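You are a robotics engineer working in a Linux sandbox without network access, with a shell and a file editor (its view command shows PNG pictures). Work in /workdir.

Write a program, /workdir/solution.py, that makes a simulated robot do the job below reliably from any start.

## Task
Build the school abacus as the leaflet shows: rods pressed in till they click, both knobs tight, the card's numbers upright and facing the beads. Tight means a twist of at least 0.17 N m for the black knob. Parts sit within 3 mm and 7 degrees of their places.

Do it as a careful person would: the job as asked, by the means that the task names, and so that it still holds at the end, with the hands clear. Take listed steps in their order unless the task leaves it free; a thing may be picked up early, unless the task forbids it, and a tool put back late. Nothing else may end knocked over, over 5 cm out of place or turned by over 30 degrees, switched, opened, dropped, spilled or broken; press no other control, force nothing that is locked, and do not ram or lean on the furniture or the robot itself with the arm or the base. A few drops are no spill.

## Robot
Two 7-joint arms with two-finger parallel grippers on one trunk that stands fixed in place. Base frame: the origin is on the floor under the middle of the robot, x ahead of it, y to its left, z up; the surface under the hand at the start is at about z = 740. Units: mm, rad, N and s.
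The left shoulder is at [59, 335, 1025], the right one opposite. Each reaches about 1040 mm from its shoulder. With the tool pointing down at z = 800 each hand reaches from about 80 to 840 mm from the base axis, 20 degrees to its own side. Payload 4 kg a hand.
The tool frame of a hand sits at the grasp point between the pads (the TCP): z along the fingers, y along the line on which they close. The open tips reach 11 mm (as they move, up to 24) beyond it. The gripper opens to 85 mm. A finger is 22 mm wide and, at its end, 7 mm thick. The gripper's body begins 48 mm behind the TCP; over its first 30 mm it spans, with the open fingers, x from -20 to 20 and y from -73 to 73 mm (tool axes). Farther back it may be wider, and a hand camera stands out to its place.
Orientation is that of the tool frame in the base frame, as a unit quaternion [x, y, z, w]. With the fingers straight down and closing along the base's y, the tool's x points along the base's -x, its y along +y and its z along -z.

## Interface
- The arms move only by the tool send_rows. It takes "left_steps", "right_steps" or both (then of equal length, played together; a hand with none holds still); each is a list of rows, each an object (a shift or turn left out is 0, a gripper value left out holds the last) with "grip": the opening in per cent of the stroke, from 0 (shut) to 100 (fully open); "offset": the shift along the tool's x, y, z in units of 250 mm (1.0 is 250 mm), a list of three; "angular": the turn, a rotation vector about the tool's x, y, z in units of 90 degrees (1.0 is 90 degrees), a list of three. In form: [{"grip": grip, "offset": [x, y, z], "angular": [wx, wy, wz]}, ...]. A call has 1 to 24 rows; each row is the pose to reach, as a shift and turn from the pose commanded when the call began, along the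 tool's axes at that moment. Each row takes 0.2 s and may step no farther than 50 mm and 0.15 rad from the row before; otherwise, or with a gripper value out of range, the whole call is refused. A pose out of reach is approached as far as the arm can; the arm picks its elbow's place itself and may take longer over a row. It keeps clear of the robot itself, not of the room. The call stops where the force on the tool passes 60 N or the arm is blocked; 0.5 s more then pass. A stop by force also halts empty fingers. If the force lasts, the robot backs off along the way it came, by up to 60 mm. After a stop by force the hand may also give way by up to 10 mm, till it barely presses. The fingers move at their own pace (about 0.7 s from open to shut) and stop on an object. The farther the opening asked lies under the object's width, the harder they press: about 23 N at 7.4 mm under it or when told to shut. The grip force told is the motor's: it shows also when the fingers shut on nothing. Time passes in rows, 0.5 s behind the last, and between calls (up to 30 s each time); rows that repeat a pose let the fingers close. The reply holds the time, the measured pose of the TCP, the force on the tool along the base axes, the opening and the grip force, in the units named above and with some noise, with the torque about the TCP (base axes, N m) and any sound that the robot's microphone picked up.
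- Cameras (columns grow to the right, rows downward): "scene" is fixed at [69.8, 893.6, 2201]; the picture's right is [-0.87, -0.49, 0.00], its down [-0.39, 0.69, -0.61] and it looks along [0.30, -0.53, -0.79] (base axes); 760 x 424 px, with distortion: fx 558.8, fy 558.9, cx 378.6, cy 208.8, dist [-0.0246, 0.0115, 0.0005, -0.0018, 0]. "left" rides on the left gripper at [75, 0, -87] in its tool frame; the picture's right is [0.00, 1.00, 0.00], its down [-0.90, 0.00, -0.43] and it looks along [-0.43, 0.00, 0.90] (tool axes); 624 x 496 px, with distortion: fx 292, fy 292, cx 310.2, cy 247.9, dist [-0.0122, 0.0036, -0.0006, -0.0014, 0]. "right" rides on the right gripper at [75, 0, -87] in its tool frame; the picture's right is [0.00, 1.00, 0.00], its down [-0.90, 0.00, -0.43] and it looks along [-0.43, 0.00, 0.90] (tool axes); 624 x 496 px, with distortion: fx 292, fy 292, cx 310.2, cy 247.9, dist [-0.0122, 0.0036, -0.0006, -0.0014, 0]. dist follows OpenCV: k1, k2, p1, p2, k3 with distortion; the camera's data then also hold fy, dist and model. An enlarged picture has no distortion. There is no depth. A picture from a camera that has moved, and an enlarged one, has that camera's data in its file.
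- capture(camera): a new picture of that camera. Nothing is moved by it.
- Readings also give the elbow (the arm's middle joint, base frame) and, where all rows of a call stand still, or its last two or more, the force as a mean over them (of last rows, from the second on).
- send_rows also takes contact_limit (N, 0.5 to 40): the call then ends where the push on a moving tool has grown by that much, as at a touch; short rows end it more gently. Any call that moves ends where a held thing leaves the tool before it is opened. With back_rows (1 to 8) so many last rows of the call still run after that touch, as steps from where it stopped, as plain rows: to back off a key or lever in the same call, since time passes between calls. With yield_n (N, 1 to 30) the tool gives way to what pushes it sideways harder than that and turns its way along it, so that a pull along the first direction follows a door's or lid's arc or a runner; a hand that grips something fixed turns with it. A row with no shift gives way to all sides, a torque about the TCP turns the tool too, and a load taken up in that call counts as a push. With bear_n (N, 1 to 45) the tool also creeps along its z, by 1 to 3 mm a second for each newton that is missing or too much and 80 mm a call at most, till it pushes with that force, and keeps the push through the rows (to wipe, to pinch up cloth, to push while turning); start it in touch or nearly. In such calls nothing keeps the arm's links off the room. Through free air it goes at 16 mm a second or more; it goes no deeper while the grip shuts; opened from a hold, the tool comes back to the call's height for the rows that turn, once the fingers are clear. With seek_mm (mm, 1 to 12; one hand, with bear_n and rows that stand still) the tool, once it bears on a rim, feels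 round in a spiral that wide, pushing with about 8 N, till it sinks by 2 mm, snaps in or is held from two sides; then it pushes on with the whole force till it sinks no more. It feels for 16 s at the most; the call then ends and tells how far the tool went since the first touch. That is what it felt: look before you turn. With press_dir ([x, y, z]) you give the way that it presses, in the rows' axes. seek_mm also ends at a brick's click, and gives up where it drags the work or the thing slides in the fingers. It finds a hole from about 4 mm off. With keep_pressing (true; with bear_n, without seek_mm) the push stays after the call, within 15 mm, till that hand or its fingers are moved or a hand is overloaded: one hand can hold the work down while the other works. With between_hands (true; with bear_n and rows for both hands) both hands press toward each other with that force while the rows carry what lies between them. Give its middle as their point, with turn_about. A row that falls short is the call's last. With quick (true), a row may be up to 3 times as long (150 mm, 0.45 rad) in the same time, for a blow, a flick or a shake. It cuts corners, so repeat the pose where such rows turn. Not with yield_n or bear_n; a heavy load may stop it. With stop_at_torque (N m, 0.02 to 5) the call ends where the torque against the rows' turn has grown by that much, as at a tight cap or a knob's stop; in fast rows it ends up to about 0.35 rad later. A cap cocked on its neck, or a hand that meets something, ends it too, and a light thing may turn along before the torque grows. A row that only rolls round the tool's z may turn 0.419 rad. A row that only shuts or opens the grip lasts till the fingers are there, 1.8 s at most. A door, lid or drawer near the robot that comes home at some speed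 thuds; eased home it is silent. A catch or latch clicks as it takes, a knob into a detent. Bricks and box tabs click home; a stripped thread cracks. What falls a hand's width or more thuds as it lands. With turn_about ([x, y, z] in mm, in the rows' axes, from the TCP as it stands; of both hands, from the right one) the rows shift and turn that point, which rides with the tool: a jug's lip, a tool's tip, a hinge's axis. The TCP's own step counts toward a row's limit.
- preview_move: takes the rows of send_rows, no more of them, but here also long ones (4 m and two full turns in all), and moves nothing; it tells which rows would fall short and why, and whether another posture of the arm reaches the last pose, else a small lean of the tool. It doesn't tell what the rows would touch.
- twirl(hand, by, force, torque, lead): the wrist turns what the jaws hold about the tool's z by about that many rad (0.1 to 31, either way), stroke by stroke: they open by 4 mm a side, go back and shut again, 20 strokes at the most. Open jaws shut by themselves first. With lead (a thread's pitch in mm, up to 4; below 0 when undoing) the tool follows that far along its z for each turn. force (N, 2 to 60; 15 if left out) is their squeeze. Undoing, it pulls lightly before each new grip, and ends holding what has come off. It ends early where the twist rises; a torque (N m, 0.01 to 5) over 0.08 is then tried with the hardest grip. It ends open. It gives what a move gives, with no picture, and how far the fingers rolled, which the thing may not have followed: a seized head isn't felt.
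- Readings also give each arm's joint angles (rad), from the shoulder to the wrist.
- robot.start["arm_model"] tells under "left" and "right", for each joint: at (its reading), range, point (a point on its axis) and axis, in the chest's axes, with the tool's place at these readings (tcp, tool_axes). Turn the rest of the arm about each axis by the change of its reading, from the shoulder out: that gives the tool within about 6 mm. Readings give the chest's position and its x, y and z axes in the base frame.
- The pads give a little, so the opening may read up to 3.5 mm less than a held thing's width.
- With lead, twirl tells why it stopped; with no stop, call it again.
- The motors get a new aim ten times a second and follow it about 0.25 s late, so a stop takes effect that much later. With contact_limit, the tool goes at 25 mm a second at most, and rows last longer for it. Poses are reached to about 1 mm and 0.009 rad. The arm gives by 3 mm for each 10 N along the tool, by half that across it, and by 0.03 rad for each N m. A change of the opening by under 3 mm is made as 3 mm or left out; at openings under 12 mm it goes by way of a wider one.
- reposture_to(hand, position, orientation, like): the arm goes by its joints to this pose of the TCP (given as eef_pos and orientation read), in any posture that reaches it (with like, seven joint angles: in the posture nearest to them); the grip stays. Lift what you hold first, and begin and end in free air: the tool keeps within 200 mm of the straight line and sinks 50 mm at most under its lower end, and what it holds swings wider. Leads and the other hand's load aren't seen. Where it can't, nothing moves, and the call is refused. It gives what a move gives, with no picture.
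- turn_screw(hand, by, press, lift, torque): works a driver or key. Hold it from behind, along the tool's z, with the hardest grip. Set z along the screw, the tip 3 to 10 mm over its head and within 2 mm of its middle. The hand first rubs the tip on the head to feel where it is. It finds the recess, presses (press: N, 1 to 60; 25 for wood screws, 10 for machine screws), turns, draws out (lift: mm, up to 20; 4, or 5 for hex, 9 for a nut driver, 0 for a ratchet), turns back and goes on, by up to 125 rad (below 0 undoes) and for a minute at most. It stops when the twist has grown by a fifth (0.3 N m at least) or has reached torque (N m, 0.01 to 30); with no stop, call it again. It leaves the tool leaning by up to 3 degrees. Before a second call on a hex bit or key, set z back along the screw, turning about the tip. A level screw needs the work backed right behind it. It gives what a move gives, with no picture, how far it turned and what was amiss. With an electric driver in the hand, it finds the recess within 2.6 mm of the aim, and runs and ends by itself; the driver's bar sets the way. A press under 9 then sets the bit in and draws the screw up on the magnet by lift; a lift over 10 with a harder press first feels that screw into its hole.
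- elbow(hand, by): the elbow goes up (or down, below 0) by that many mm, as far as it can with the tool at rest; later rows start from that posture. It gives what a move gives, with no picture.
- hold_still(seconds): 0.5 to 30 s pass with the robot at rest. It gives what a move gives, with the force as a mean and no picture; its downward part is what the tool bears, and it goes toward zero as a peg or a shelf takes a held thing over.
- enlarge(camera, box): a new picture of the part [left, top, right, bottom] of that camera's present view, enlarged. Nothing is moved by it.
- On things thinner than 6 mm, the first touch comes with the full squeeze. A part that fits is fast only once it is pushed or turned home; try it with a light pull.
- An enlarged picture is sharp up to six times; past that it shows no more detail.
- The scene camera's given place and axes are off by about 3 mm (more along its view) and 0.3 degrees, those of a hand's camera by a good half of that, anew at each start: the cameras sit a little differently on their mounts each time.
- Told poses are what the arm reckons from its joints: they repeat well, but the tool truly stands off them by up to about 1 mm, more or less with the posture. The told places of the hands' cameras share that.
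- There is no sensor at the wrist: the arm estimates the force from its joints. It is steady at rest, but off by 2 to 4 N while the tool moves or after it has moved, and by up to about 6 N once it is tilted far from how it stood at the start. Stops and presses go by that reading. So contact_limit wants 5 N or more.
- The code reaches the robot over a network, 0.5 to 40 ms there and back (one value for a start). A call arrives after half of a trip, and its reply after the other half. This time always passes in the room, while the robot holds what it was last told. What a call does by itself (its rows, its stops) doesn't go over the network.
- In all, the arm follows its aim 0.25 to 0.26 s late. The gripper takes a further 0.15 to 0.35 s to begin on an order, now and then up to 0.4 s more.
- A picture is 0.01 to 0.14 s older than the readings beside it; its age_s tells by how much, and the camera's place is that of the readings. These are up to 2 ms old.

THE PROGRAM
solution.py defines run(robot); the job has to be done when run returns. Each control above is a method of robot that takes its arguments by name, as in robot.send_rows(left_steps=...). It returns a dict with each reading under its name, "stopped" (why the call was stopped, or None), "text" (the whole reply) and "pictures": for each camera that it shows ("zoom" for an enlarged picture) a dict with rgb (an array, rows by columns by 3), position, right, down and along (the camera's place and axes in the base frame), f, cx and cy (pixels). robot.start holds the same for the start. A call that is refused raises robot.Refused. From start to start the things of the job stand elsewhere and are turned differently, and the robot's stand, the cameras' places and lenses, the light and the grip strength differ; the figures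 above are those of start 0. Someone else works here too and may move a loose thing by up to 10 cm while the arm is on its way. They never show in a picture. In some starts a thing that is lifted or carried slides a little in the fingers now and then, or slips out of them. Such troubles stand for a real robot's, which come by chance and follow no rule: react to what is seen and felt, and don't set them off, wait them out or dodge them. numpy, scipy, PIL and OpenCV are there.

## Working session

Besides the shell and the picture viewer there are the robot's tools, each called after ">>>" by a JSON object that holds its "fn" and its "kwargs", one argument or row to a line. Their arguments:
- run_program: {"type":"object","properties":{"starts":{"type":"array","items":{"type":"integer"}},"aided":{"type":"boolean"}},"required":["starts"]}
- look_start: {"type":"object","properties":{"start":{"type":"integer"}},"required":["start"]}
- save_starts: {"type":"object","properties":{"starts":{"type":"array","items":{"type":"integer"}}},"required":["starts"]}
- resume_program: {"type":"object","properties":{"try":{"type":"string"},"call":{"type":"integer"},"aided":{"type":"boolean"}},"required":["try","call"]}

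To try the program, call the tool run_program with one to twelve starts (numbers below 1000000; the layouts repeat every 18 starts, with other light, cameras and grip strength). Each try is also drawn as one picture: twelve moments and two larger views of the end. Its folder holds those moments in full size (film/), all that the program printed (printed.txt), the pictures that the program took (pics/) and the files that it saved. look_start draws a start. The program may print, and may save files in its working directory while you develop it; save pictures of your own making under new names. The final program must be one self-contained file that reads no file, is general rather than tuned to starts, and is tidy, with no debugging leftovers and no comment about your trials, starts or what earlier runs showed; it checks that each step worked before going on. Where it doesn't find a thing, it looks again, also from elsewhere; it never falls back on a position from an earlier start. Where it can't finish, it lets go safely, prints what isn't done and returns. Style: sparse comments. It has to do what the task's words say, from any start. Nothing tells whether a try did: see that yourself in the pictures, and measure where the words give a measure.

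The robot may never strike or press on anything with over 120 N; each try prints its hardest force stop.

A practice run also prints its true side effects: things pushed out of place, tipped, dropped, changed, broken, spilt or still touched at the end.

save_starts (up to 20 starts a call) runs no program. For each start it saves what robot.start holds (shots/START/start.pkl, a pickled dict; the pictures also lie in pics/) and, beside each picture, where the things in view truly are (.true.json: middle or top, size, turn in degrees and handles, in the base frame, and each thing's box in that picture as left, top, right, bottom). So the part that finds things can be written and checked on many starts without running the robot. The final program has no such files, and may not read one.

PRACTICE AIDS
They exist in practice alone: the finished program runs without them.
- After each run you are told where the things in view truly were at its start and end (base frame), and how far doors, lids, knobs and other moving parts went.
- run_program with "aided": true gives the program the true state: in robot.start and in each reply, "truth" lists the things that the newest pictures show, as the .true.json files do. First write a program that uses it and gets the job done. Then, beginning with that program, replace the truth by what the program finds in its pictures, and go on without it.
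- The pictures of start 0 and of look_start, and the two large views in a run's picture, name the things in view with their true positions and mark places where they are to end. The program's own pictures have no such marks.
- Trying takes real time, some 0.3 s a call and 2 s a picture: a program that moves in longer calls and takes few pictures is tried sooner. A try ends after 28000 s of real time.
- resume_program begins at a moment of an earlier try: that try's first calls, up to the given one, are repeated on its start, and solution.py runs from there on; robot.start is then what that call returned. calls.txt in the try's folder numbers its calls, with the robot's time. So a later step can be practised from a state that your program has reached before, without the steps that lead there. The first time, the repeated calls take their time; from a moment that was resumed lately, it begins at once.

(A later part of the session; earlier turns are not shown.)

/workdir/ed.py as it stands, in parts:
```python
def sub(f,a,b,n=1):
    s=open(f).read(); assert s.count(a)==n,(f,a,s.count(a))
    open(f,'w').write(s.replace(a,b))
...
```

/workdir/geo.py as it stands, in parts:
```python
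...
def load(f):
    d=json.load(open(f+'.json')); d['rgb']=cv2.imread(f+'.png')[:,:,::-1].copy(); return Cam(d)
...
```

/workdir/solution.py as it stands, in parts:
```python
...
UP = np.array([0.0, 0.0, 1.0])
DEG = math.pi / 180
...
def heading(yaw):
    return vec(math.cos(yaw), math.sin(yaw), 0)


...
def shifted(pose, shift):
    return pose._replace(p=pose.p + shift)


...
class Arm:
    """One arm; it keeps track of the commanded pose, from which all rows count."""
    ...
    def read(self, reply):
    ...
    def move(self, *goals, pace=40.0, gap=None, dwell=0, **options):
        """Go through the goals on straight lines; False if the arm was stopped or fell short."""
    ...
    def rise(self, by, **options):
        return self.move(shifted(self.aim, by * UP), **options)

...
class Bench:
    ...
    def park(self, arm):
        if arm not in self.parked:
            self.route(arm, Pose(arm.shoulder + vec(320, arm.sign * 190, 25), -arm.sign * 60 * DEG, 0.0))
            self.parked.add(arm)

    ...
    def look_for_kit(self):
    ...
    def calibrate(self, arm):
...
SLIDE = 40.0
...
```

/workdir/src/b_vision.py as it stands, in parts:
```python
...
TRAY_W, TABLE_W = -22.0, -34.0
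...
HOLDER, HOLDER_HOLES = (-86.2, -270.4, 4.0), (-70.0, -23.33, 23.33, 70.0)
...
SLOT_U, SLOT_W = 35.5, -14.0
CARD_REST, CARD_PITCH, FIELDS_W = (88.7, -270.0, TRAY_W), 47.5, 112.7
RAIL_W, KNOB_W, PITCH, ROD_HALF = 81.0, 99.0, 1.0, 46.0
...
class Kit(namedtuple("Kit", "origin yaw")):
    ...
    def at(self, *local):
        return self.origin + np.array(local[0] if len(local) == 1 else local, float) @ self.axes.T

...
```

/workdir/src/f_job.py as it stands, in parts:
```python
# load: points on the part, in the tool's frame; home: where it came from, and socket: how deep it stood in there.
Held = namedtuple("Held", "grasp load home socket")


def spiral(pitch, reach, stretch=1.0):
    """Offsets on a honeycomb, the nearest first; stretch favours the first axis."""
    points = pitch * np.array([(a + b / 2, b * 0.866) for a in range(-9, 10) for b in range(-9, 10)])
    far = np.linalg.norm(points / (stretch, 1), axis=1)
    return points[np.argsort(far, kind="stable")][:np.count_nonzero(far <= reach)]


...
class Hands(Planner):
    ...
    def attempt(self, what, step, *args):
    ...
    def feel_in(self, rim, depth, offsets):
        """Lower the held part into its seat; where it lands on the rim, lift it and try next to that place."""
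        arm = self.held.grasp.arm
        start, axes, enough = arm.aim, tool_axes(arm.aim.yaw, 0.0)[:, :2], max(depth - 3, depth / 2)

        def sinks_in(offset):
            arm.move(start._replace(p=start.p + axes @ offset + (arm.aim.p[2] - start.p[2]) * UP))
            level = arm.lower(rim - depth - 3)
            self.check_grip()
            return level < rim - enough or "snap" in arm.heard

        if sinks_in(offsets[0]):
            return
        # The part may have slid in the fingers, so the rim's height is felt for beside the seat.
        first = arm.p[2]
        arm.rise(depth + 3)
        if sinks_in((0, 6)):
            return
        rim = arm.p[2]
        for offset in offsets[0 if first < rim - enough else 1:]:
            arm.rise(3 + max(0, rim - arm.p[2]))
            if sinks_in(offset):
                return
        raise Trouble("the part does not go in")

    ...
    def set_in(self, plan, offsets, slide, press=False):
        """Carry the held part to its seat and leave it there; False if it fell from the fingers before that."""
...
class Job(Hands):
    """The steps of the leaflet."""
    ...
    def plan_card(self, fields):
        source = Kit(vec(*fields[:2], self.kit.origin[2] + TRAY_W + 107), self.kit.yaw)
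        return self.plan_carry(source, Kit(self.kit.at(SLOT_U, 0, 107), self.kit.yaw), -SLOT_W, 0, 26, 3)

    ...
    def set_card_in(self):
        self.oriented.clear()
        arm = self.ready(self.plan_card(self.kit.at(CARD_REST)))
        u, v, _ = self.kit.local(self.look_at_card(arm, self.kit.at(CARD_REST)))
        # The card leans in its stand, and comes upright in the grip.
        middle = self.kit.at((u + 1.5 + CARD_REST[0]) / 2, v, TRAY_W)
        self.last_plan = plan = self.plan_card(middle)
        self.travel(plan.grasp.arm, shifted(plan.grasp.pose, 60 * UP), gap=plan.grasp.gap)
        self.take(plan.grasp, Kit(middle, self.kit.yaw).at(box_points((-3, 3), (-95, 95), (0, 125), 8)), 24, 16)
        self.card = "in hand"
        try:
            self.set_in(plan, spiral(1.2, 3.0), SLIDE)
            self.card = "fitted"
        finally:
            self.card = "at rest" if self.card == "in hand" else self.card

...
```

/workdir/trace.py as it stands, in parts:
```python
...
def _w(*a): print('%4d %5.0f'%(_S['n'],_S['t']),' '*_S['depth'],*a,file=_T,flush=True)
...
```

```bash
cd /workdir && cat src/d_bench.py; cat tr.py; ls runs | tail -30
```

```text
NEAR_SURVEY = [(-160, 200), (60, 200), (60, -200), (-160, -200)]
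ROD_SURVEY = [(-62, -250), (-62, 30), (-190, 0), (-190, -300), (-120, 300), (-120, -480)]
WIDE_SURVEY = [(-60, -380), (150, -300), (120, 0), (-200, 0), (150, 300), (-60, 400)]


class Bench:
    """What is known of the table, and how to move and look over it."""

    def __init__(self, robot):
        self.robot = robot
        self.left, self.right = self.arms = Arm(robot, "left"), Arm(robot, "right")
        self.kit = None
        self.loose, self.phantoms, self.surveyed = [], [], False
        self.rods, self.spare_rods = set(), HOLDER_HOLES
        self.stacks = dict.fromkeys(COLUMNS, 0)
        self.rail_on, self.card = False, "at rest"
        self.knobs = set()
        self.parked = set()
        self.oriented = set()

    def relief(self, about=None, skip=None):
        blocks = [(*TRAY, TRAY_W), ((-39, 55), (-142, 142), -10), ((-32, 48), (-135, 135), 0),
                  ((-102, -70), (-356, -185), 4), ((78, 102), (-341, -199), -10)]
        blocks += [((-104, -81), (v - 5, v + 5), -14) for v in (-48, 48)]
        discs = [(u, v, 3, -14) for u, v in PEGS]
        discs += [(0, v, radius, w) for v in POSTS for radius, w in ((10, POST_W), (6, STUD_W))]
        discs += [(HOLDER[0] + 1, HOLDER[1] + v, 6, 70) for v in self.spare_rods]
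        discs += [(0, COLUMNS[colour], 5, ROD_W) for colour in self.rods]
        discs += [(0, COLUMNS[colour], 15, 14 * count) for colour, count in self.stacks.items() if count]
        discs += [(0, v, 13, STUD_W + 14) for v in self.knobs]
        blocks += [((-11, 11), (-132, 132), RAIL_W) if self.rail_on else ((-104, -81), (-133, 133), -4)]
        blocks += {"at rest": [((85, 104), (-368, -172), 104)], "in hand": [],
                   "fitted": [((22, 50), (-97, 97), 112)]}[self.card]
        for thing in self.loose:
            if skip is None or not alike(thing, skip, 14):
                u, v, w = self.kit.local(thing.p)
                discs.append((u, v, 15, w + 12) if thing.axis is not None else (u, v, 18, -2))
        return Relief(self.kit, blocks, discs, 175 if about is None else max(175, self.kit.local(about)[0] + 20))

    def park(self, arm):
        if arm not in self.parked:
            self.route(arm, Pose(arm.shoulder + vec(320, arm.sign * 190, 25), -arm.sign * 60 * DEG, 0.0))
            self.parked.add(arm)

    def use(self, arm):
        """Clear the table of the other arm, and go by this arm's reckoning of the kit's place."""
        self.kit = arm.kit or self.kit
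        self.park(self.right if arm is self.left else self.left)
        self.parked.discard(arm)

    def travel(self, arm, goal, **options):
        self.use(arm)
        self.route(arm, goal, **options)

    def route(self, arm, goal, load=None, gap=None, pace=45.0, low=False):
        if load is None and arm.tangled():
            self.untangle(arm)
        for again in (True, False):
            if arm.move(*self.way(arm, goal, load, gap, low), gap=gap, pace=pace):
                return
            if not (arm.fell_short and again):
                break
            if load is None:
                self.untangle(arm)
        arm.shunned += [goal] * arm.fell_short
        raise Trouble("the arm was stopped on its way")

    def untangle(self, arm):
        """Free an empty arm whose wrist or shoulder has tipped over or run to its end."""
        hub = arm.shoulder + 430 * heading(arm.bearing(arm.p))
        hub[2] = self.kit.origin[2] + 280
        arm.rise(np.clip(self.kit.origin[2] + 200 - arm.p[2], 0, None))
        arm.move(arm.aim._replace(p=hub))
        for p in (hub, arm.shoulder + vec(430, 0, 60)):
            if arm.reposture(p):
                break
        self.oriented.discard(arm)

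    def way(self, arm, goal, load, gap, low):
        """Up, over whatever stands between, and down to the goal; nearer the shoulder if need be."""
        relief = self.relief(max(goal.p, arm.aim.p, key=lambda p: self.kit.local(p)[0]))
        skin = hand_points(*{round(arm.gap), round(gap or arm.gap)})
        skin = skin if load is None else np.concatenate([skin, load])
        hub = arm.shoulder + 450 * heading(arm.bearing((arm.aim.p + goal.p) / 2))

        def drawn_in(pose, by):
            way = (hub - pose.p) * (1, 1, 0)
            return shifted(pose, way * min(1, by / (np.linalg.norm(way) + 1e-6)))

        def safe_height(pose):
            lowest = (skin @ tool_axes(pose.yaw, pose.lean)[2]).min()
            return max(pose.p[2] - relief.room(pose, skin, 8) + 8, self.kit.origin[2] + 10 - lowest)

        def step(first, last):
            """Where to change level, so that the way lies as low as it can."""
            poses = between(first, last, 12.0, 0.1)
            heights = maximum_filter1d([safe_height(pose) for pose in poses], 3)
            before, after = np.maximum.accumulate(heights), np.maximum.accumulate(heights[::-1])[::-1]
            pose = poses[np.argmin(after + np.linspace(0, 1, len(poses)) * (before - after))]
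            return pose._replace(p=vec(*pose.p[:2], min(first.p[2], last.p[2])))

        ways = [[arm.aim, step(arm.aim, goal), goal]] if low else []
        ways += [[arm.aim, goal]] + [[arm.aim, drawn_in(arm.aim, by), drawn_in(goal, by), goal] for by in (70, 400)]
        for ends in ways:
            stops = [arm.aim]
            for leg in zip(ends, ends[1:]):
                level = max(safe_height(pose) for pose in between(*leg, 12.0, 0.1))
                stops += [shifted(pose, max(0, level - pose.p[2]) * UP) for pose in leg]
            stops.append(goal)
            if all(arm.strain(pose, slack=True) < math.inf
                   for leg in zip(stops, stops[1:]) for pose in between(*leg, 30.0, 0.2)):
                break
        stops = [b for a, b in zip(stops, stops[1:])
                 if np.linalg.norm(b.p - a.p) + 100 * (abs(b.yaw - a.yaw) + abs(b.lean - a.lean)) > 0.5]
        return stops[:-1] + [goal]

    def viewpoint(self, arm, spots, relief, tilt=22 * DEG, unlike=(), yaws=None, near=170, sides=circle(12)):
        """A pose from which the spots show, seen from another side than in the poses given as unlike."""
        middle = spots.mean(axis=0)
        taken = [(pose.p + tool_axes(pose.yaw, pose.lean) @ arm.eye_at - middle)[:2] for pose in unlike]
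        yaws = yaws or [arm.aim.yaw] + [arm.bearing(middle) + turn * DEG for turn in (-90, -45, 0, 45, 90)]
        options = []
        for distance, side, yaw, lean in product((near, near + 50, near + 110), sides, yaws, (0, 12, 25, 40)):
            eye = middle + distance * (math.sin(tilt) * side + math.cos(tilt) * UP)
            pose = holding(eye, yaw, lean * DEG, arm.eye_at)
            cost = arm.strain(pose) + distance / 60 + abs(yaw - arm.aim.yaw) + np.linalg.norm(pose.p - arm.p) / 300
            cost += (lean / 40) ** 2 + sum(8 * max(0, unit(other) @ side[:2] + 0.45) for other in taken)
            if cost < math.inf and arm.pixels(spots, pose)[1]:
                options.append((cost, pose, eye))
        best, least = None, math.inf
        for cost, pose, eye in sorted(options, key=lambda option: option[0]):
            if cost < least and relief.room(pose, hand_points(round(arm.gap)), 8) > 12:
                cost += 20 * (1 - relief.sees(eye, spots))
                if cost < least:
                    best, least = pose, cost
        if best is None:
            raise Trouble("there is no place to look from")
        return best

    def look_at(self, arm, spots, frame=None, skip=None, **options):
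        pose = self.viewpoint(arm, spots, self.relief(spots.mean(axis=0), skip), **options)
        self.travel(arm, pose)
        return arm.look(spots if frame is None else frame)

    def search(self, arm, spots, find, what, **options):
        """What find makes of a picture of the spots; where it finds nothing, the hand looks from elsewhere."""
        poses = []
        for _ in range(3):
            found = find(self.look_at(arm, spots, unlike=poses, **options))
            if found is not None:
                return found
            poses.append(arm.aim)
            options = {**options, "near": 230}
        raise Trouble(f"{what} is not to be seen")

    def labels(self, margin=0):
        return self.kit.at([(LABEL_U + du, v + dv, 1) for v in COLUMNS.values()
                            for du in (-6 - margin, 4 + margin) for dv in (-13 - margin, 13 + margin)])

    def nearer(self, p):
        return min(self.arms, key=lambda arm: np.linalg.norm(p - arm.shoulder))

    def look_for_kit(self):
        for y, arm in product((None, 0, 200), self.arms):
            if y is not None:
                arm.move(Pose(vec(440, arm.sign * (200 + y), 1060), arm.aim.yaw, 0.0))
            self.kit = find_kit(arm.look())
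            if self.kit is not None:
                return
        raise Trouble("the abacus's base is not to be seen")

    def calibrate(self, arm):
        views, poses = [], []
        for turn in (125, 60, 0, -80):
            yaws = [arm.bearing(self.kit.origin) - arm.sign * (turn + more) * DEG for more in (0, -15, 15, -30, 30)]
            views.append(self.look_at(arm, self.labels(), self.labels(10), yaws=yaws, unlike=poses[-1:],
                                      near=190, tilt=16 * DEG))
            poses.append(arm.aim)
            if len(views) == 1:
                self.kit = find_kit(views[0]) or self.kit
        fit = fit_eye(views, self.kit)
        if fit is None:
            raise Trouble("the base's labels are not to be seen")
        arm.eye_turn, arm.eye_shift, arm.kit = fit
        self.kit = arm.kit
        self.oriented.add(arm)

    def orient(self, arm):
        """Find the base anew, for it has play in its frame."""
        def find(view):
            found = find_labels(view, self.kit)
            return row_place(found, self.kit.yaw) if len(found) >= 3 else None

        self.use(arm)
        row = self.search(arm, self.labels(), find, "the base", frame=self.labels(8), near=190, tilt=18 * DEG)
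        self.kit = arm.kit = Kit(row.at(-LABEL_U, 0, -LABEL_W), row.yaw)
        self.oriented.add(arm)

    def overlook(self, u, v):
        """Aim a camera at that place from high above; the arm that has it."""
        place = self.kit.at(u, v, 0)
        # Close to the trunk the hand stays farther out, or the elbow would swing over the shoulder.
        back = np.interp(place[0], [380, 500], [18, 0]) * DEG
        eye, arm = self.kit.at(u + 350 * math.tan(back), v, 350), self.nearer(place)
        pose = holding(eye, self.kit.yaw, 25 * DEG - back, arm.eye_at)
        while arm.strain(pose) == math.inf and pose.p[0] > 300:
            pose = shifted(pose, -20 * heading(arm.bearing(pose.p)))
        self.travel(arm, pose)
        return arm

    def survey(self, u, v):
        view, relief = self.overlook(u, v).look(), self.relief(self.kit.at(FAR, 0, 0))
        for thing in spot_things(view, self.kit):
            fresh = not any(alike(thing, other, 22) for other in self.loose + self.phantoms)
            if fresh and self.is_loose(thing, view.eye, relief):
                self.loose.append(thing)

    def is_loose(self, thing, eye, relief):
        """False for labels, threaded beads, the print on the card and the leaflet, and the like."""
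        sight = unit(eye - thing.p)
        if not relief.sees(eye, (thing.p + 45 * sight / sight[2])[None]):
            return False
        if thing.kind == "knob":
            return self.kit.local(thing.p)[0] < 220
        v, count = COLUMNS[thing.kind], self.stacks[thing.kind]
        fixed = [(LABEL_U, v + side, 0) for side in (-8, 8)] + [(0, v, 14 * k + 7) for k in range(count)]
        return np.linalg.norm(np.cross(self.kit.at(fixed) - eye, sight), axis=1).min() > 14

    def survey_table(self):
        if not self.surveyed:
            self.loose = []
            for u, v in NEAR_SURVEY:
                self.survey(u, v)
            self.surveyed = True

    def known(self, kind):
        """The loose things of a kind; where none is known, the table is searched anew."""
        self.survey_table()
        for place in NEAR_SURVEY + WIDE_SURVEY:
            if not any(thing.kind == kind for thing in self.loose):
                self.survey(*place)
        things = [thing for thing in self.loose if thing.kind == kind]
        if not things:
            self.phantoms = []
            raise Trouble(f"no {kind} part is to be seen")
        return things

    def forget(self, thing):
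        self.loose = [other for other in self.loose if not alike(thing, other, 14)]

    def inspect(self, arm, thing):
        """Look at a thing from close by; None if it is not there."""
        views, poses = [], []
        count, tilt = (3, 30 * DEG) if thing.kind == "knob" else (2, 22 * DEG)
        while len(views) < count:
            views.append(self.look_at(arm, thing.p + 16 * circle(8) + 6 * UP, thing.p + 36 * circle(8),
                                      skip=thing, unlike=poses, tilt=tilt))
            poses.append(arm.aim)
        self.forget(thing)
        seen = fit_thing(thing.kind, views, thing.p, self.relief(thing.p))
        if seen is None:
            self.phantoms.append(thing)
        else:
            self.forget(seen)
            self.loose.append(seen)
        return seen

    def inspect_rod(self, near):
        arm, views, poses = self.nearer(near.p), [], []
        while len(views) < 3:
            spots = near.p + 8 * UP + np.outer(np.linspace(-50, 50, 9), near.axis)
            views.append(self.look_at(arm, spots, near.p + 80 * circle(8), unlike=poses, near=190, tilt=26 * DEG))
            poses.append(arm.aim)
        return fit_rod(views, self.relief(near.p))

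    def find_rod(self):
        """A rod that lies loose; None if none is to be seen."""
        self.survey_table()
        for u, v in ROD_SURVEY:
            view = self.overlook(u, v).look(self.kit.at([(u - 40, v - 200, TRAY_W), (u + 230, v + 200, TRAY_W)]))
            relief = self.relief()
            for near in spot_rods(view, self.kit):
                line = near.p + np.outer(np.linspace(-30, 30, 7), near.axis)
                # The card's edge and the standing rods shine, too.
                if relief.sees(view.eye, view.on_level(view.project(line), self.kit.origin[2] + 16), 4) > 0.5:
                    rod = self.inspect_rod(near)
                    if rod is not None:
                        return rod
        return None
import sys,re
d=sys.argv[1]; a=int(sys.argv[2]) if len(sys.argv)>2 else 0; b=int(sys.argv[3]) if len(sys.argv)>3 else 99999
pat=sys.argv[4] if len(sys.argv)>4 else '.'
import glob
f=sorted(glob.glob(f'runs/*{d}*/trace.txt'))[-1]
for l in open(f):
    if not re.match(r'\s*\d+ ',l): continue
    n=int(l.split()[0])
    l=re.sub(r"(left|right) joints allow a turn about the tool's z of: \[.*?\]( \| )?",'',l.rstrip())
    l=re.sub(r"stopped in row \d+ \(\w+ hand\): the force on the tool changed by as much.*",'',l)
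    if re.search(r'! send_rows\s*$',l) or not a<=n<=b or not re.search(pat,l): continue
    print(re.sub(r' +',' ',l)[:330])
023_start87
023_start88
024_start100
024_start101
024_start103
024_start104
024_start105
024_start107
024_start73
024_start90
024_start94
024_start95
024_start96
024_start97
025_start95
026_start95
027_start96
028_start73
029_start108
029_start109
029_start110
029_start111
029_start112
029_start113
029_start116
029_start117
029_start119
029_start120
029_start122
029_start124
```

```bash
cd /workdir && n=$(grep -n "standing the card" runs/029_start112/trace.txt | head -1 | awk '{print $2}'); python tr.py 029_start112 $n 99999 | head -70; for s in 108 109 110 111 113 116; do echo == $s;  n=$(grep -n "standing the card" runs/029_start$s/trace.txt | head -1 | awk '{print $2}'); python tr.py 029_start$s $n 99999 'find_card|take|grip|lower|feel_in' | cut -c1-200; done
```

```text
 635 1569 feel_height = -0.66
 635 1569 attempt standing the card in its slot .
 638 1577 orient = right [601.79 90.85 773.29] -0.14
 640 1579 find_card pic640 -> K(98.3 -272.5 90.5) -0.27
 641 1583 take G[r c9.3 (94.3 -272.5 85.0) y90 l20 hold[0. 0. 0.] gap26] . 24 16
 643 1587 grip = 0 -> 3.1 at (92.4 -274.1 85.4) F[-4.2 -2.5 0.6]
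 644 1588 carry (35.5 -0.0 119.0) y90 l20 40.00
 645 1591 feel_in 880.29 14.00 .
 649 1601 lower = (36.6 -1.0 107.1) z880.4 (asked 863.3) F[-2.5 -1.8 0.3] gap2.9
 653 1607 lower = (41.8 -0.1 107.2) z880.5 (asked 863.3) F[-0.7 -2.3 -0.6] gap2.9
 657 1612 lower = (37.1 -0.7 107.5) z880.8 (asked 863.5) F[-0.8 -1.9 0. ] gap2.9
 662 1619 lower = (35.1 -1.0 103.3) z876.6 (asked 863.5) F[-2. -2.4 -1. ] gap2.9
 666 1624 lower = (36.4 0.5 103.2) z876.5 (asked 863.5) F[-2.8 -0.4 -0.4] gap2.9
 671 1632 lower = (35.1 0.8 99.9) z873.2 (asked 863.5) F[-1.2 -1.2 -1.4] gap2.9
 675 1637 lower = (36.0 -1.5 99.9) z873.2 (asked 863.5) F[-0.9 -1.5 0.4] gap2.9
 679 1643 lower = (35.7 0.4 100.0) z873.3 (asked 863.5) F[-2. -0.3 -0.7] gap2.9
 683 1648 lower = (36.7 -0.9 100.0) z873.3 (asked 863.5) F[-2.5 0. -0.8] gap2.9
 687 1654 lower = (34.9 0.3 99.9) z873.2 (asked 863.5) F[ 0.1 -1.6 -0.6] gap2.9
 691 1659 lower = (36.0 -2.6 100.0) z873.3 (asked 863.5) F[-2.4 -1.1 0. ] gap2.9
 695 1665 lower = (35.7 -2.6 99.9) z873.2 (asked 863.5) F[-2.1 -0.2 0.1] gap2.9
 699 1670 lower = (36.0 1.9 99.9) z873.2 (asked 863.5) F[-0.3 -0.7 0.4] gap2.9
 703 1676 lower = (34.8 1.3 99.8) z873.1 (asked 863.5) F[ 0.7 -0.6 0.1] gap2.9
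 707 1681 lower = (37.3 -2.0 99.7) z873.0 (asked 863.5) F[-1.5 -0.6 1. ] gap3.1
 711 1687 lower = (35.7 -1.0 99.7) z873.0 (asked 863.5) F[ 1. 0.1 -0.1] gap2.9
 715 1692 lower = (36.7 0.4 99.6) z872.9 (asked 863.5) F[-1.2 -0.6 -0.2] gap2.9
 719 1698 lower = (35.5 1.2 100.0) z873.3 (asked 863.5) F[-1.2 -1.9 1.1] gap2.9
 723 1704 lower = (35.6 -2.4 99.9) z873.2 (asked 863.5) F[-1.1 -1.1 0.6] gap2.9
 727 1709 lower = (36.3 2.0 99.7) z873.0 (asked 863.5) F[-0.3 0.2 0.3] gap2.9
 727 1709 XX feel_in Trouble('the part does not go in')
 727 1709 put_back
 727 1709 carry (94.3 -272.7 115.9) y90 l20 40.00
 729 1718 feel_in 874.17 16 .
 736 1733 lower = (94.7 -272.2 100.1) z873.4 (asked 855.2) F[-2.1 0.3 -0.5] gap2.9
 740 1741 lower = (100.9 -272.2 83.9) z857.2 (asked 855.2) F[ 0. -2.3 2.1] gap3.1
 740 1741 feel_in = (100.9 -272.2 83.9)
 741 1742 grip = 26 -> 25.9 at (99.9 -271.8 81.6) F[-0.7 -0.4 -1.7]
 744 1746 orient = right [602.34 90.4 773.29] -0.03
 746 1750 find_card pic746 -> None
 748 1751 find_card pic748 -> None
 750 1752 find_card pic750 -> None
 750 1752 put_back
 752 1754 orient = right [603.03 90.46 773.29] -0.02
 754 1757 find_card pic754 -> None
 756 1759 find_card pic756 -> None
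 758 1760 find_card pic758 -> None
 758 1760 put_back
 760 1762 orient = right [604.35 89.64 773.29] -0.13
 762 1765 find_card pic762 -> None
 764 1766 find_card pic764 -> None
 766 1768 find_card pic766 -> None
 766 1768 put_back
 768 1771 orient = right [603.73 90.07 773.29] -0.10
 770 1773 find_card pic770 -> None
 772 1775 find_card pic772 -> None
 774 1776 find_card pic774 -> None
 774 1776 put_back
 776 1779 orient = right [603.59 90.36 773.29] -0.09
 778 1781 find_card pic778 -> None
 780 1783 find_card pic780 -> None
 782 1784 find_card pic782 -> None
 782 1784 put_back
 784 1787 orient = right [603.6 90.13 773.29] -0.09
 786 1788 find_card pic786 -> None
 788 1790 find_card pic788 -> None
 790 1790 find_card pic790 -> None
 790 1790 put_back
 792 1793 orient = right [603.15 90.99 773.29] -0.05
 794 1795 find_card pic794 -> None
 796 1796 find_card pic796 -> None
 798 1797 find_card pic798 -> None
== 108
 501 1377 find_card pic501 -> K(96.2 -270.5 90.4) -0.10
 502 1381 take G[r c8.0 (93.2 -270.5 85.0) y90 l0 hold[0. 0. 0.] gap26] . 24 16
 504 1385 grip = 0 -> 3.1 at (91.0 -270.5 84.0) F[-0.5 0.4 0.2]
 506 1389 feel_in 880.97 14.00 .
 509 1398 lower = (36.3 0.1 92.2) z866.2 (asked 864.0) F[0.7 0.7 4.4] gap2.9
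 509 1398 feel_in = (36.3 0.1 92.2)
 510 1399 grip = 14 -> 13.9 at (36.4 0.2 90.1) F[2. 0.4 0.4]
 512 1402 grip = 5.5 -> 6.0 at (35.4 -0.0 116.8) F[ 2.1 0.7 -2. ]
 516 1410 find_card pic516 -> K(23.2 0.8 99.3) 0.11
 519 1418 grip = 5.5 -> 6.0 at (35.7 0.3 116.4) F[1.9 0.7 1.2]
 523 1426 find_card pic523 -> K(43.7 1.0 98.6) 0.04
 526 1433 grip = 5.5 -> 6.0 at (35.9 0.4 116.4) F[0.7 0. 0.7]
 530 1441 find_card pic530 -> K(33.1 1.1 98.9) 0.08
== 109
 411 1174 find_card pic411 -> K(96.9 -270.2 90.2) 0.11
 412 1178 take G[r c8.1 (93.6 -270.2 85.0) y90 l0 hold[0. 0. 0.] gap26] . 24 16
 414 1182 grip = 0 -> 3.2 at (92.1 -270.6 84.6) F[-4.7 2. 0.7]
 416 1187 feel_in 880.98 14.00 .
 419 1195 lower = (36.0 0.2 92.6) z866.6 (asked 864.0) F[-2.2 0.1 5. ] gap2.8
 419 1195 feel_in = (36.0 0.2 92.6)
 420 1198 grip = 14 -> 14.0 at (35.9 0.1 92.6) F[-1.4 0.5 0.7]
 422 1200 grip = 5.5 -> 6.0 at (35.8 0.1 116.7) F[-1.6 1.4 -2.2]
 426 1207 find_card pic426 -> K(33.0 0.8 99.9) -0.00
== 110
 393 1137 find_card pic393 -> K(95.7 -270.4 90.5) 0.16
 394 1141 take G[r c8.0 (92.9 -270.4 85.0) y90 l0 hold[0. 0. 0.] gap26] . 24 16
 396 1146 grip = 0 -> 2.8 at (90.0 -269.9 84.2) F[-1.1 -0.7 -0.4]
 398 1150 feel_in 881.18 14.00 .
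 402 1160 lower = (34.8 0.4 92.3) z866.5 (asked 864.2) F[-0.1 -2.4 3.5] gap2.8
 402 1160 feel_in = (34.8 0.4 92.3)
 403 1161 grip = 14 -> 14.0 at (34.2 0.2 89.6) F[ 0.9 -1.5 0.5]
 405 1164 grip = 5.5 -> 6.0 at (35.2 -0.3 116.3) F[ 1.3 -1. -2.4]
 409 1172 find_card pic409 -> K(33.1 0.1 98.9) 0.08
== 111
 423 1214 find_card pic423 -> K(97.1 -268.9 90.5) -0.06
 424 1219 take G[r c8.7 (93.6 -268.9 85.0) y90 l10 hold[0. 0. 0.] gap26] . 24 16
 426 1223 grip = 0 -> 2.8 at (91.6 -269.3 84.8) F[-3.2 0.5 1.6]
 428 1227 feel_in 881.20 14.00 .
 431 1236 lower = (35.4 -0.2 92.7) z866.9 (asked 864.2) F[-0.6 1.9 3.9] gap2.8
 431 1236 feel_in = (35.4 -0.2 92.7)
 432 1237 grip = 14 -> 14.0 at (35.3 -0.3 90.0) F[ 0. 1.3 -0.6]
 434 1239 grip = 5.5 -> 6.0 at (35.8 0.1 114.9) F[-0.9 1.8 -1.5]
 438 1248 find_card pic438 -> K(43.2 0.4 98.1) -0.10
 441 1255 grip = 5.5 -> 6.0 at (34.7 -0.3 116.9) F[0.1 1.3 0.7]
 445 1263 find_card pic445 -> K(32.8 0.4 98.9) -0.09
== 113
 487 1284 find_card pic487 -> K(96.7 -270.2 91.4) -0.05
 488 1287 take G[r c9.3 (93.4 -270.2 85.0) y90 l20 hold[0. 0. 0.] gap26] . 24 16
 490 1291 grip = 0 -> 3.1 at (91.5 -270.4 84.6) F[-0.7 -2.2 2.2]
 492 1295 feel_in 880.74 14.00 .
 495 1304 lower = (35.9 0.4 92.6) z866.3 (asked 863.7) F[ 1.1 -0.8 6.8] gap2.7
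 495 1304 feel_in = (35.9 0.4 92.6)
 496 1305 grip = 14 -> 14.0 at (35.9 0.4 92.5) F[ 1.6 -0.3 2.6]
 498 1308 grip = 5.5 -> 5.9 at (35.6 -0.2 116.9) F[ 2.9 -0.6 0.1]
 502 1316 find_card pic502 -> K(23.2 0.8 99.2) 0.02
 505 1322 grip = 5.5 -> 5.9 at (35.8 0.2 116.6) F[ 1.4 -0.2 2.7]
 509 1330 find_card pic509 -> K(33.8 0.8 99.1) -0.07
== 116
 439 1212 find_card pic439 -> K(97.5 -269.2 90.5) -0.09
 440 1217 take G[r c8.0 (93.9 -269.2 85.0) y90 l0 hold[0. 0. 0.] gap26] . 24 16
 442 1221 grip = 0 -> 3.1 at (91.6 -269.0 86.1) F[-2. 1. 1.8]
 444 1226 feel_in 880.68 14.00 .
 448 1237 lower = (35.4 0.4 94.1) z867.8 (asked 863.7) F[ 0.9 -0.9 0.5] gap2.8
 448 1237 feel_in = (35.4 0.4 94.1)
 449 1238 grip = 14 -> 13.9 at (35.4 0.3 94.1) F[ 0.9 -0.6 0.8]
 451 1240 grip = 5.5 -> 5.9 at (35.2 -0.1 117.1) F[ 0.2 0.5 -0.1]
 455 1249 find_card pic455 -> K(32.8 0.3 98.7) -0.28
```

```bash
cd /workdir && python - <<'E'
import json
for i in (4,0,1,2):
    T={}
    for c in ('scene','left','right'):
        for t in json.load(open(f'shots/{i}/pics/000_{c}.true.json'))['things']:
            T[t['name']]=t
    for n,t in T.items():
        if 'card' in n or 'base' in n or 'frame' in n: print(i,{k:v for k,v in t.items() if k!='box'})
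E
grep -h "find_card" runs/02[349]*/trace.txt | grep -E "K\((9|10)[0-9]\." | sed 's/.*K(//' | tr '\n' ';'; cat exp_drop.py | head -40; cat ed.py
```

```text
4 {'name': 'number card', 'centre': [693.0, -180.0, 814.0], 'size': [190.0, 3.0, 125.0], 'yaw': -90.0, 'tilt': 3, 'foot_top_z': [752.0, 877.0]}
0 {'name': 'number card', 'centre': [643.0, -330.0, 814.0], 'size': [190.0, 3.0, 125.0], 'yaw': -90.0, 'tilt': 3, 'foot_top_z': [752.0, 877.0]}
1 {'name': 'number card', 'centre': [693.0, -330.0, 814.0], 'size': [190.0, 3.0, 125.0], 'yaw': -90.0, 'tilt': 3, 'foot_top_z': [752.0, 877.0]}
2 {'name': 'number card', 'centre': [593.0, -180.0, 814.0], 'size': [190.0, 3.0, 125.0], 'yaw': -90.0, 'tilt': 3, 'foot_top_z': [752.0, 877.0]}
96.7 -271.0 90.2) 0.18 ;96.7 -270.2 90.2) 0.08 ;96.6 -269.7 90.6) 0.06 ;96.6 -270.3 89.9) -0.01 ;97.5 -269.1 90.3) -0.11 ;96.1 -271.4 90.3) -0.08 ;95.8 -270.6 90.7) 0.03 ;97.2 -270.9 90.4) 0.08 ;98.1 -269.3 90.4) -0.01 ;100.2 -269.7 90.5) -0.33 ;97.6 -269.5 89.5) -0.19 ;96.2 -270.5 90.9) 0.15 ;98.9 -269.7 91.5) 0.00 ;97.3 -269.1 90.5) -0.00 ;96.7 -270.5 90.1) 0.08 ;97.7 -271.1 90.9) -0.14 ;96.3 -270.8 90.5) 0.15 ;97.1 -271.0 91.0) -0.20 ;96.4 -271.3 90.5) 0.27 ;97.7 -269.6 91.4) -0.21 ;96.9 -269.4 91.4) -0.17 ;96.4 -269.6 90.6) 0.04 ;96.2 -270.5 90.4) -0.10 ;96.9 -270.2 90.2) 0.11 ;95.7 -270.4 90.5) 0.16 ;97.1 -268.9 90.5) -0.06 ;98.3 -272.5 90.5) -0.27 ;96.7 -270.2 91.4) -0.05 ;97.5 -269.2 90.5) -0.09 ;96.7 -270.2 90.6) -0.08 ;97.4 -269.4 90.3) -0.04 ;98.1 -270.4 90.0) -0.10 ;97.8 -269.8 90.4) -0.09 ;97.4 -269.7 90.3) 0.06 ;

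_c0=Job.carry; _done=set()
def _carry(s,goal,slide=0.0):
    arm=s.held.grasp.arm
    if s.held.socket==26 and len(s.rods) not in _done and (len(s.rods)+int(s.kit.origin[0]*1000))%2 and (abs(s.kit.local(goal.p)[0])<20 or np.random.default_rng(int(s.kit.origin[1]*1000)%9973+len(s.rods)).random()<0.5):
        _done.add(len(s.rods)); rng=np.random.default_rng(int(abs(s.kit.origin[0]*1000))+len(s.rods))
        load=s.held.load; load=np.concatenate([load,load-slide*arm.aim_axes[2]])
        stops=[arm.aim]+s.way(arm,shifted(goal,slide*UP),load,None)
        path=[p for a,b in zip(stops,stops[1:]) for p in between(a,b,35,0.125)[1:]]
        k=int(rng.integers(1,len(path)+1)); rows=[arm.row(p,None if j<k-2 else 14) for j,p in enumerate(path[:k+2])]
        arm.read(s.robot.send_rows(**{arm.side+'_steps':rows[:24]})); arm.resync(); arm.grip(0); _w('DROPPED',k,len(path),_loc(arm.p))
        raise Dropped('on purpose')
    return _c0(s,goal,slide)
Job.carry=_carry
_t0=Job.take
def _take(s,grasp,*a):
    _t0(s,grasp,*a)
Job.take=_take
_f0=Job.feel_in
def _feel(s,*a):
    arm=s.held.grasp.arm; r=s.robot.capture(camera=arm.side); T=[t for t in r.get('truth',[]) if 'rod' in t['name']]
    p=arm.p+arm.axes@s.held.grasp.hold
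    T=[t for t in T if np.linalg.norm(p-t['centre'])<30]
    _w('HELD',[(np.round(t['centre']-p,1),t['tilt'],t['foot_top_z']) for t in T])
    return _f0(s,*a)
Job.feel_in=_feel
def sub(f,a,b,n=1):
    s=open(f).read(); assert s.count(a)==n,(f,a,s.count(a))
    open(f,'w').write(s.replace(a,b))
def cut(f,a,b,new):
    """replace from the start of a up to (not including) b; b None = to the end"""
    s=open(f).read(); assert s.count(a)==1,(f,a,s.count(a)); i=s.index(a); j=len(s) if b is None else s.index(b,i+1)
    open(f,'w').write(s[:i]+new+s[j:])
```

```bash
cd /workdir && python - <<'E'
from ed import *
f='src/f_job.py'
sub(f,'''        def sinks_in(offset):
            arm.move(start._replace(p=start.p + axes @ offset + (arm.aim.p[2] - start.p[2]) * UP))
''','''        def sinks_in(offset, lift=0.0):
            if lift:
                arm.rise(lift)
            arm.move(start._replace(p=start.p + axes @ offset + (arm.aim.p[2] - start.p[2]) * UP))
''')
sub(f,'''        arm.rise(depth + 3)
        if sinks_in((0, 6)):
            return
        rim = arm.p[2]
        for offset in offsets[0 if first < rim - enough else 1:]:
            arm.rise(3 + max(0, rim - arm.p[2]))
            if sinks_in(offset):
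                return
''','''        if sinks_in(BESIDE, depth + 3):
            return
        rim = arm.p[2]
        for offset in offsets[0 if first < rim - enough else 1:]:
            if sinks_in(offset, 3 + max(0, rim - arm.p[2])):
                return
            # A wide part that is caught by one end tilts in the fingers, and comes level again on the rim.
            if wide and arm.p[2] < rim - 1.5 and sinks_in(BESIDE, depth + 3):
                return
''')
sub(f,'''max(depth - 3, depth / 2)

''','''max(depth - 3, depth / 2)
        wide = np.ptp(self.held.load[:, 0]) > 150

''')
sub(f,'''Held = namedtuple("Held", "grasp load home socket")
''','''Held = namedtuple("Held", "grasp load home socket")
BESIDE = (0, 6)
''')
sub(f,'''        middle = self.kit.at((u + 1.5 + CARD_REST[0]) / 2, v, TRAY_W)
''','''        middle = self.kit.at(np.clip(CARD_REST[0], u + 1.5 - CARD_LEAN, u + 1.5 + CARD_LEAN), v, TRAY_W)
''')
sub(f,'''-SLOT_W, 0, 26, 3)''','''-SLOT_W, 0, 34, 3)''')
sub(f,'''self.set_in(plan, spiral(1.2, 3.0), SLIDE)''','''self.set_in(plan, spiral(1.2, 2.5) * (2, 1), SLIDE)''')
sub('src/b_vision.py','CARD_REST, CARD_PITCH, FIELDS_W = (88.7, -270.0, TRAY_W), 47.5, 112.7','CARD_REST, CARD_LEAN, CARD_PITCH, FIELDS_W = (89.3, -270.0, TRAY_W), 9.2, 47.5, 112.7')
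E
cat > exp_card.py <<'E'

_pc=Job.plan_card
def _plan(s,fields):
    p=_pc(s,fields); return p._replace(above=shifted(p.above,s.OFF*heading(s.kit.yaw+90*DEG)))
Job.plan_card=_plan
_l0=Arm.lower
def _low(s,*a,**k):
    r=_l0(s,*a,**k); _w('   moment',s.reply[s.side+'_moment']); return r
Arm.lower=_low
def _run(robot):
    job=Job(robot); job.OFF=0
    job.look_for_kit(); job.calibrate(job.right); job.surveyed=True; job.spare_rods=HOLDER_HOLES
    key=(int(round((job.kit.origin[0]-502)/50)),int(round((job.kit.origin[1]+60)/50)))
    job.OFF=[2,-2,3.2,-3.2,4.5,-4.5][int(abs(robot.start['left_eef_pos'][0]*10)+job.kit.origin[0]*1000)%6]
    print('OFF',job.OFF); _w('OFF',job.OFF)
    job.attempt('card',job.insert_card)
    job.park(job.right)
E
cat src/*.py trace.py exp_card.py > solution.py; python -c "import ast;ast.parse(open('solution.py').read())"; python -c "
exec(''.join(open(f).read() for f in sorted(__import__('glob').glob('src/*.py'))))
print((spiral(1.2,2.5)*(2,1)).round(1).tolist())"
```

```text
[[0.0, 0.0], [-1.2, 1.0], [-1.2, -1.0], [1.2, 1.0], [1.2, -1.0], [-2.4, 0.0], [2.4, 0.0], [0.0, 2.1], [0.0, -2.1], [-3.6, 1.0], [-3.6, -1.0], [3.6, 1.0], [3.6, -1.0], [-2.4, 2.1], [-2.4, -2.1], [2.4, 2.1], [2.4, -2.1], [-4.8, 0.0], [4.8, 0.0]]
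```

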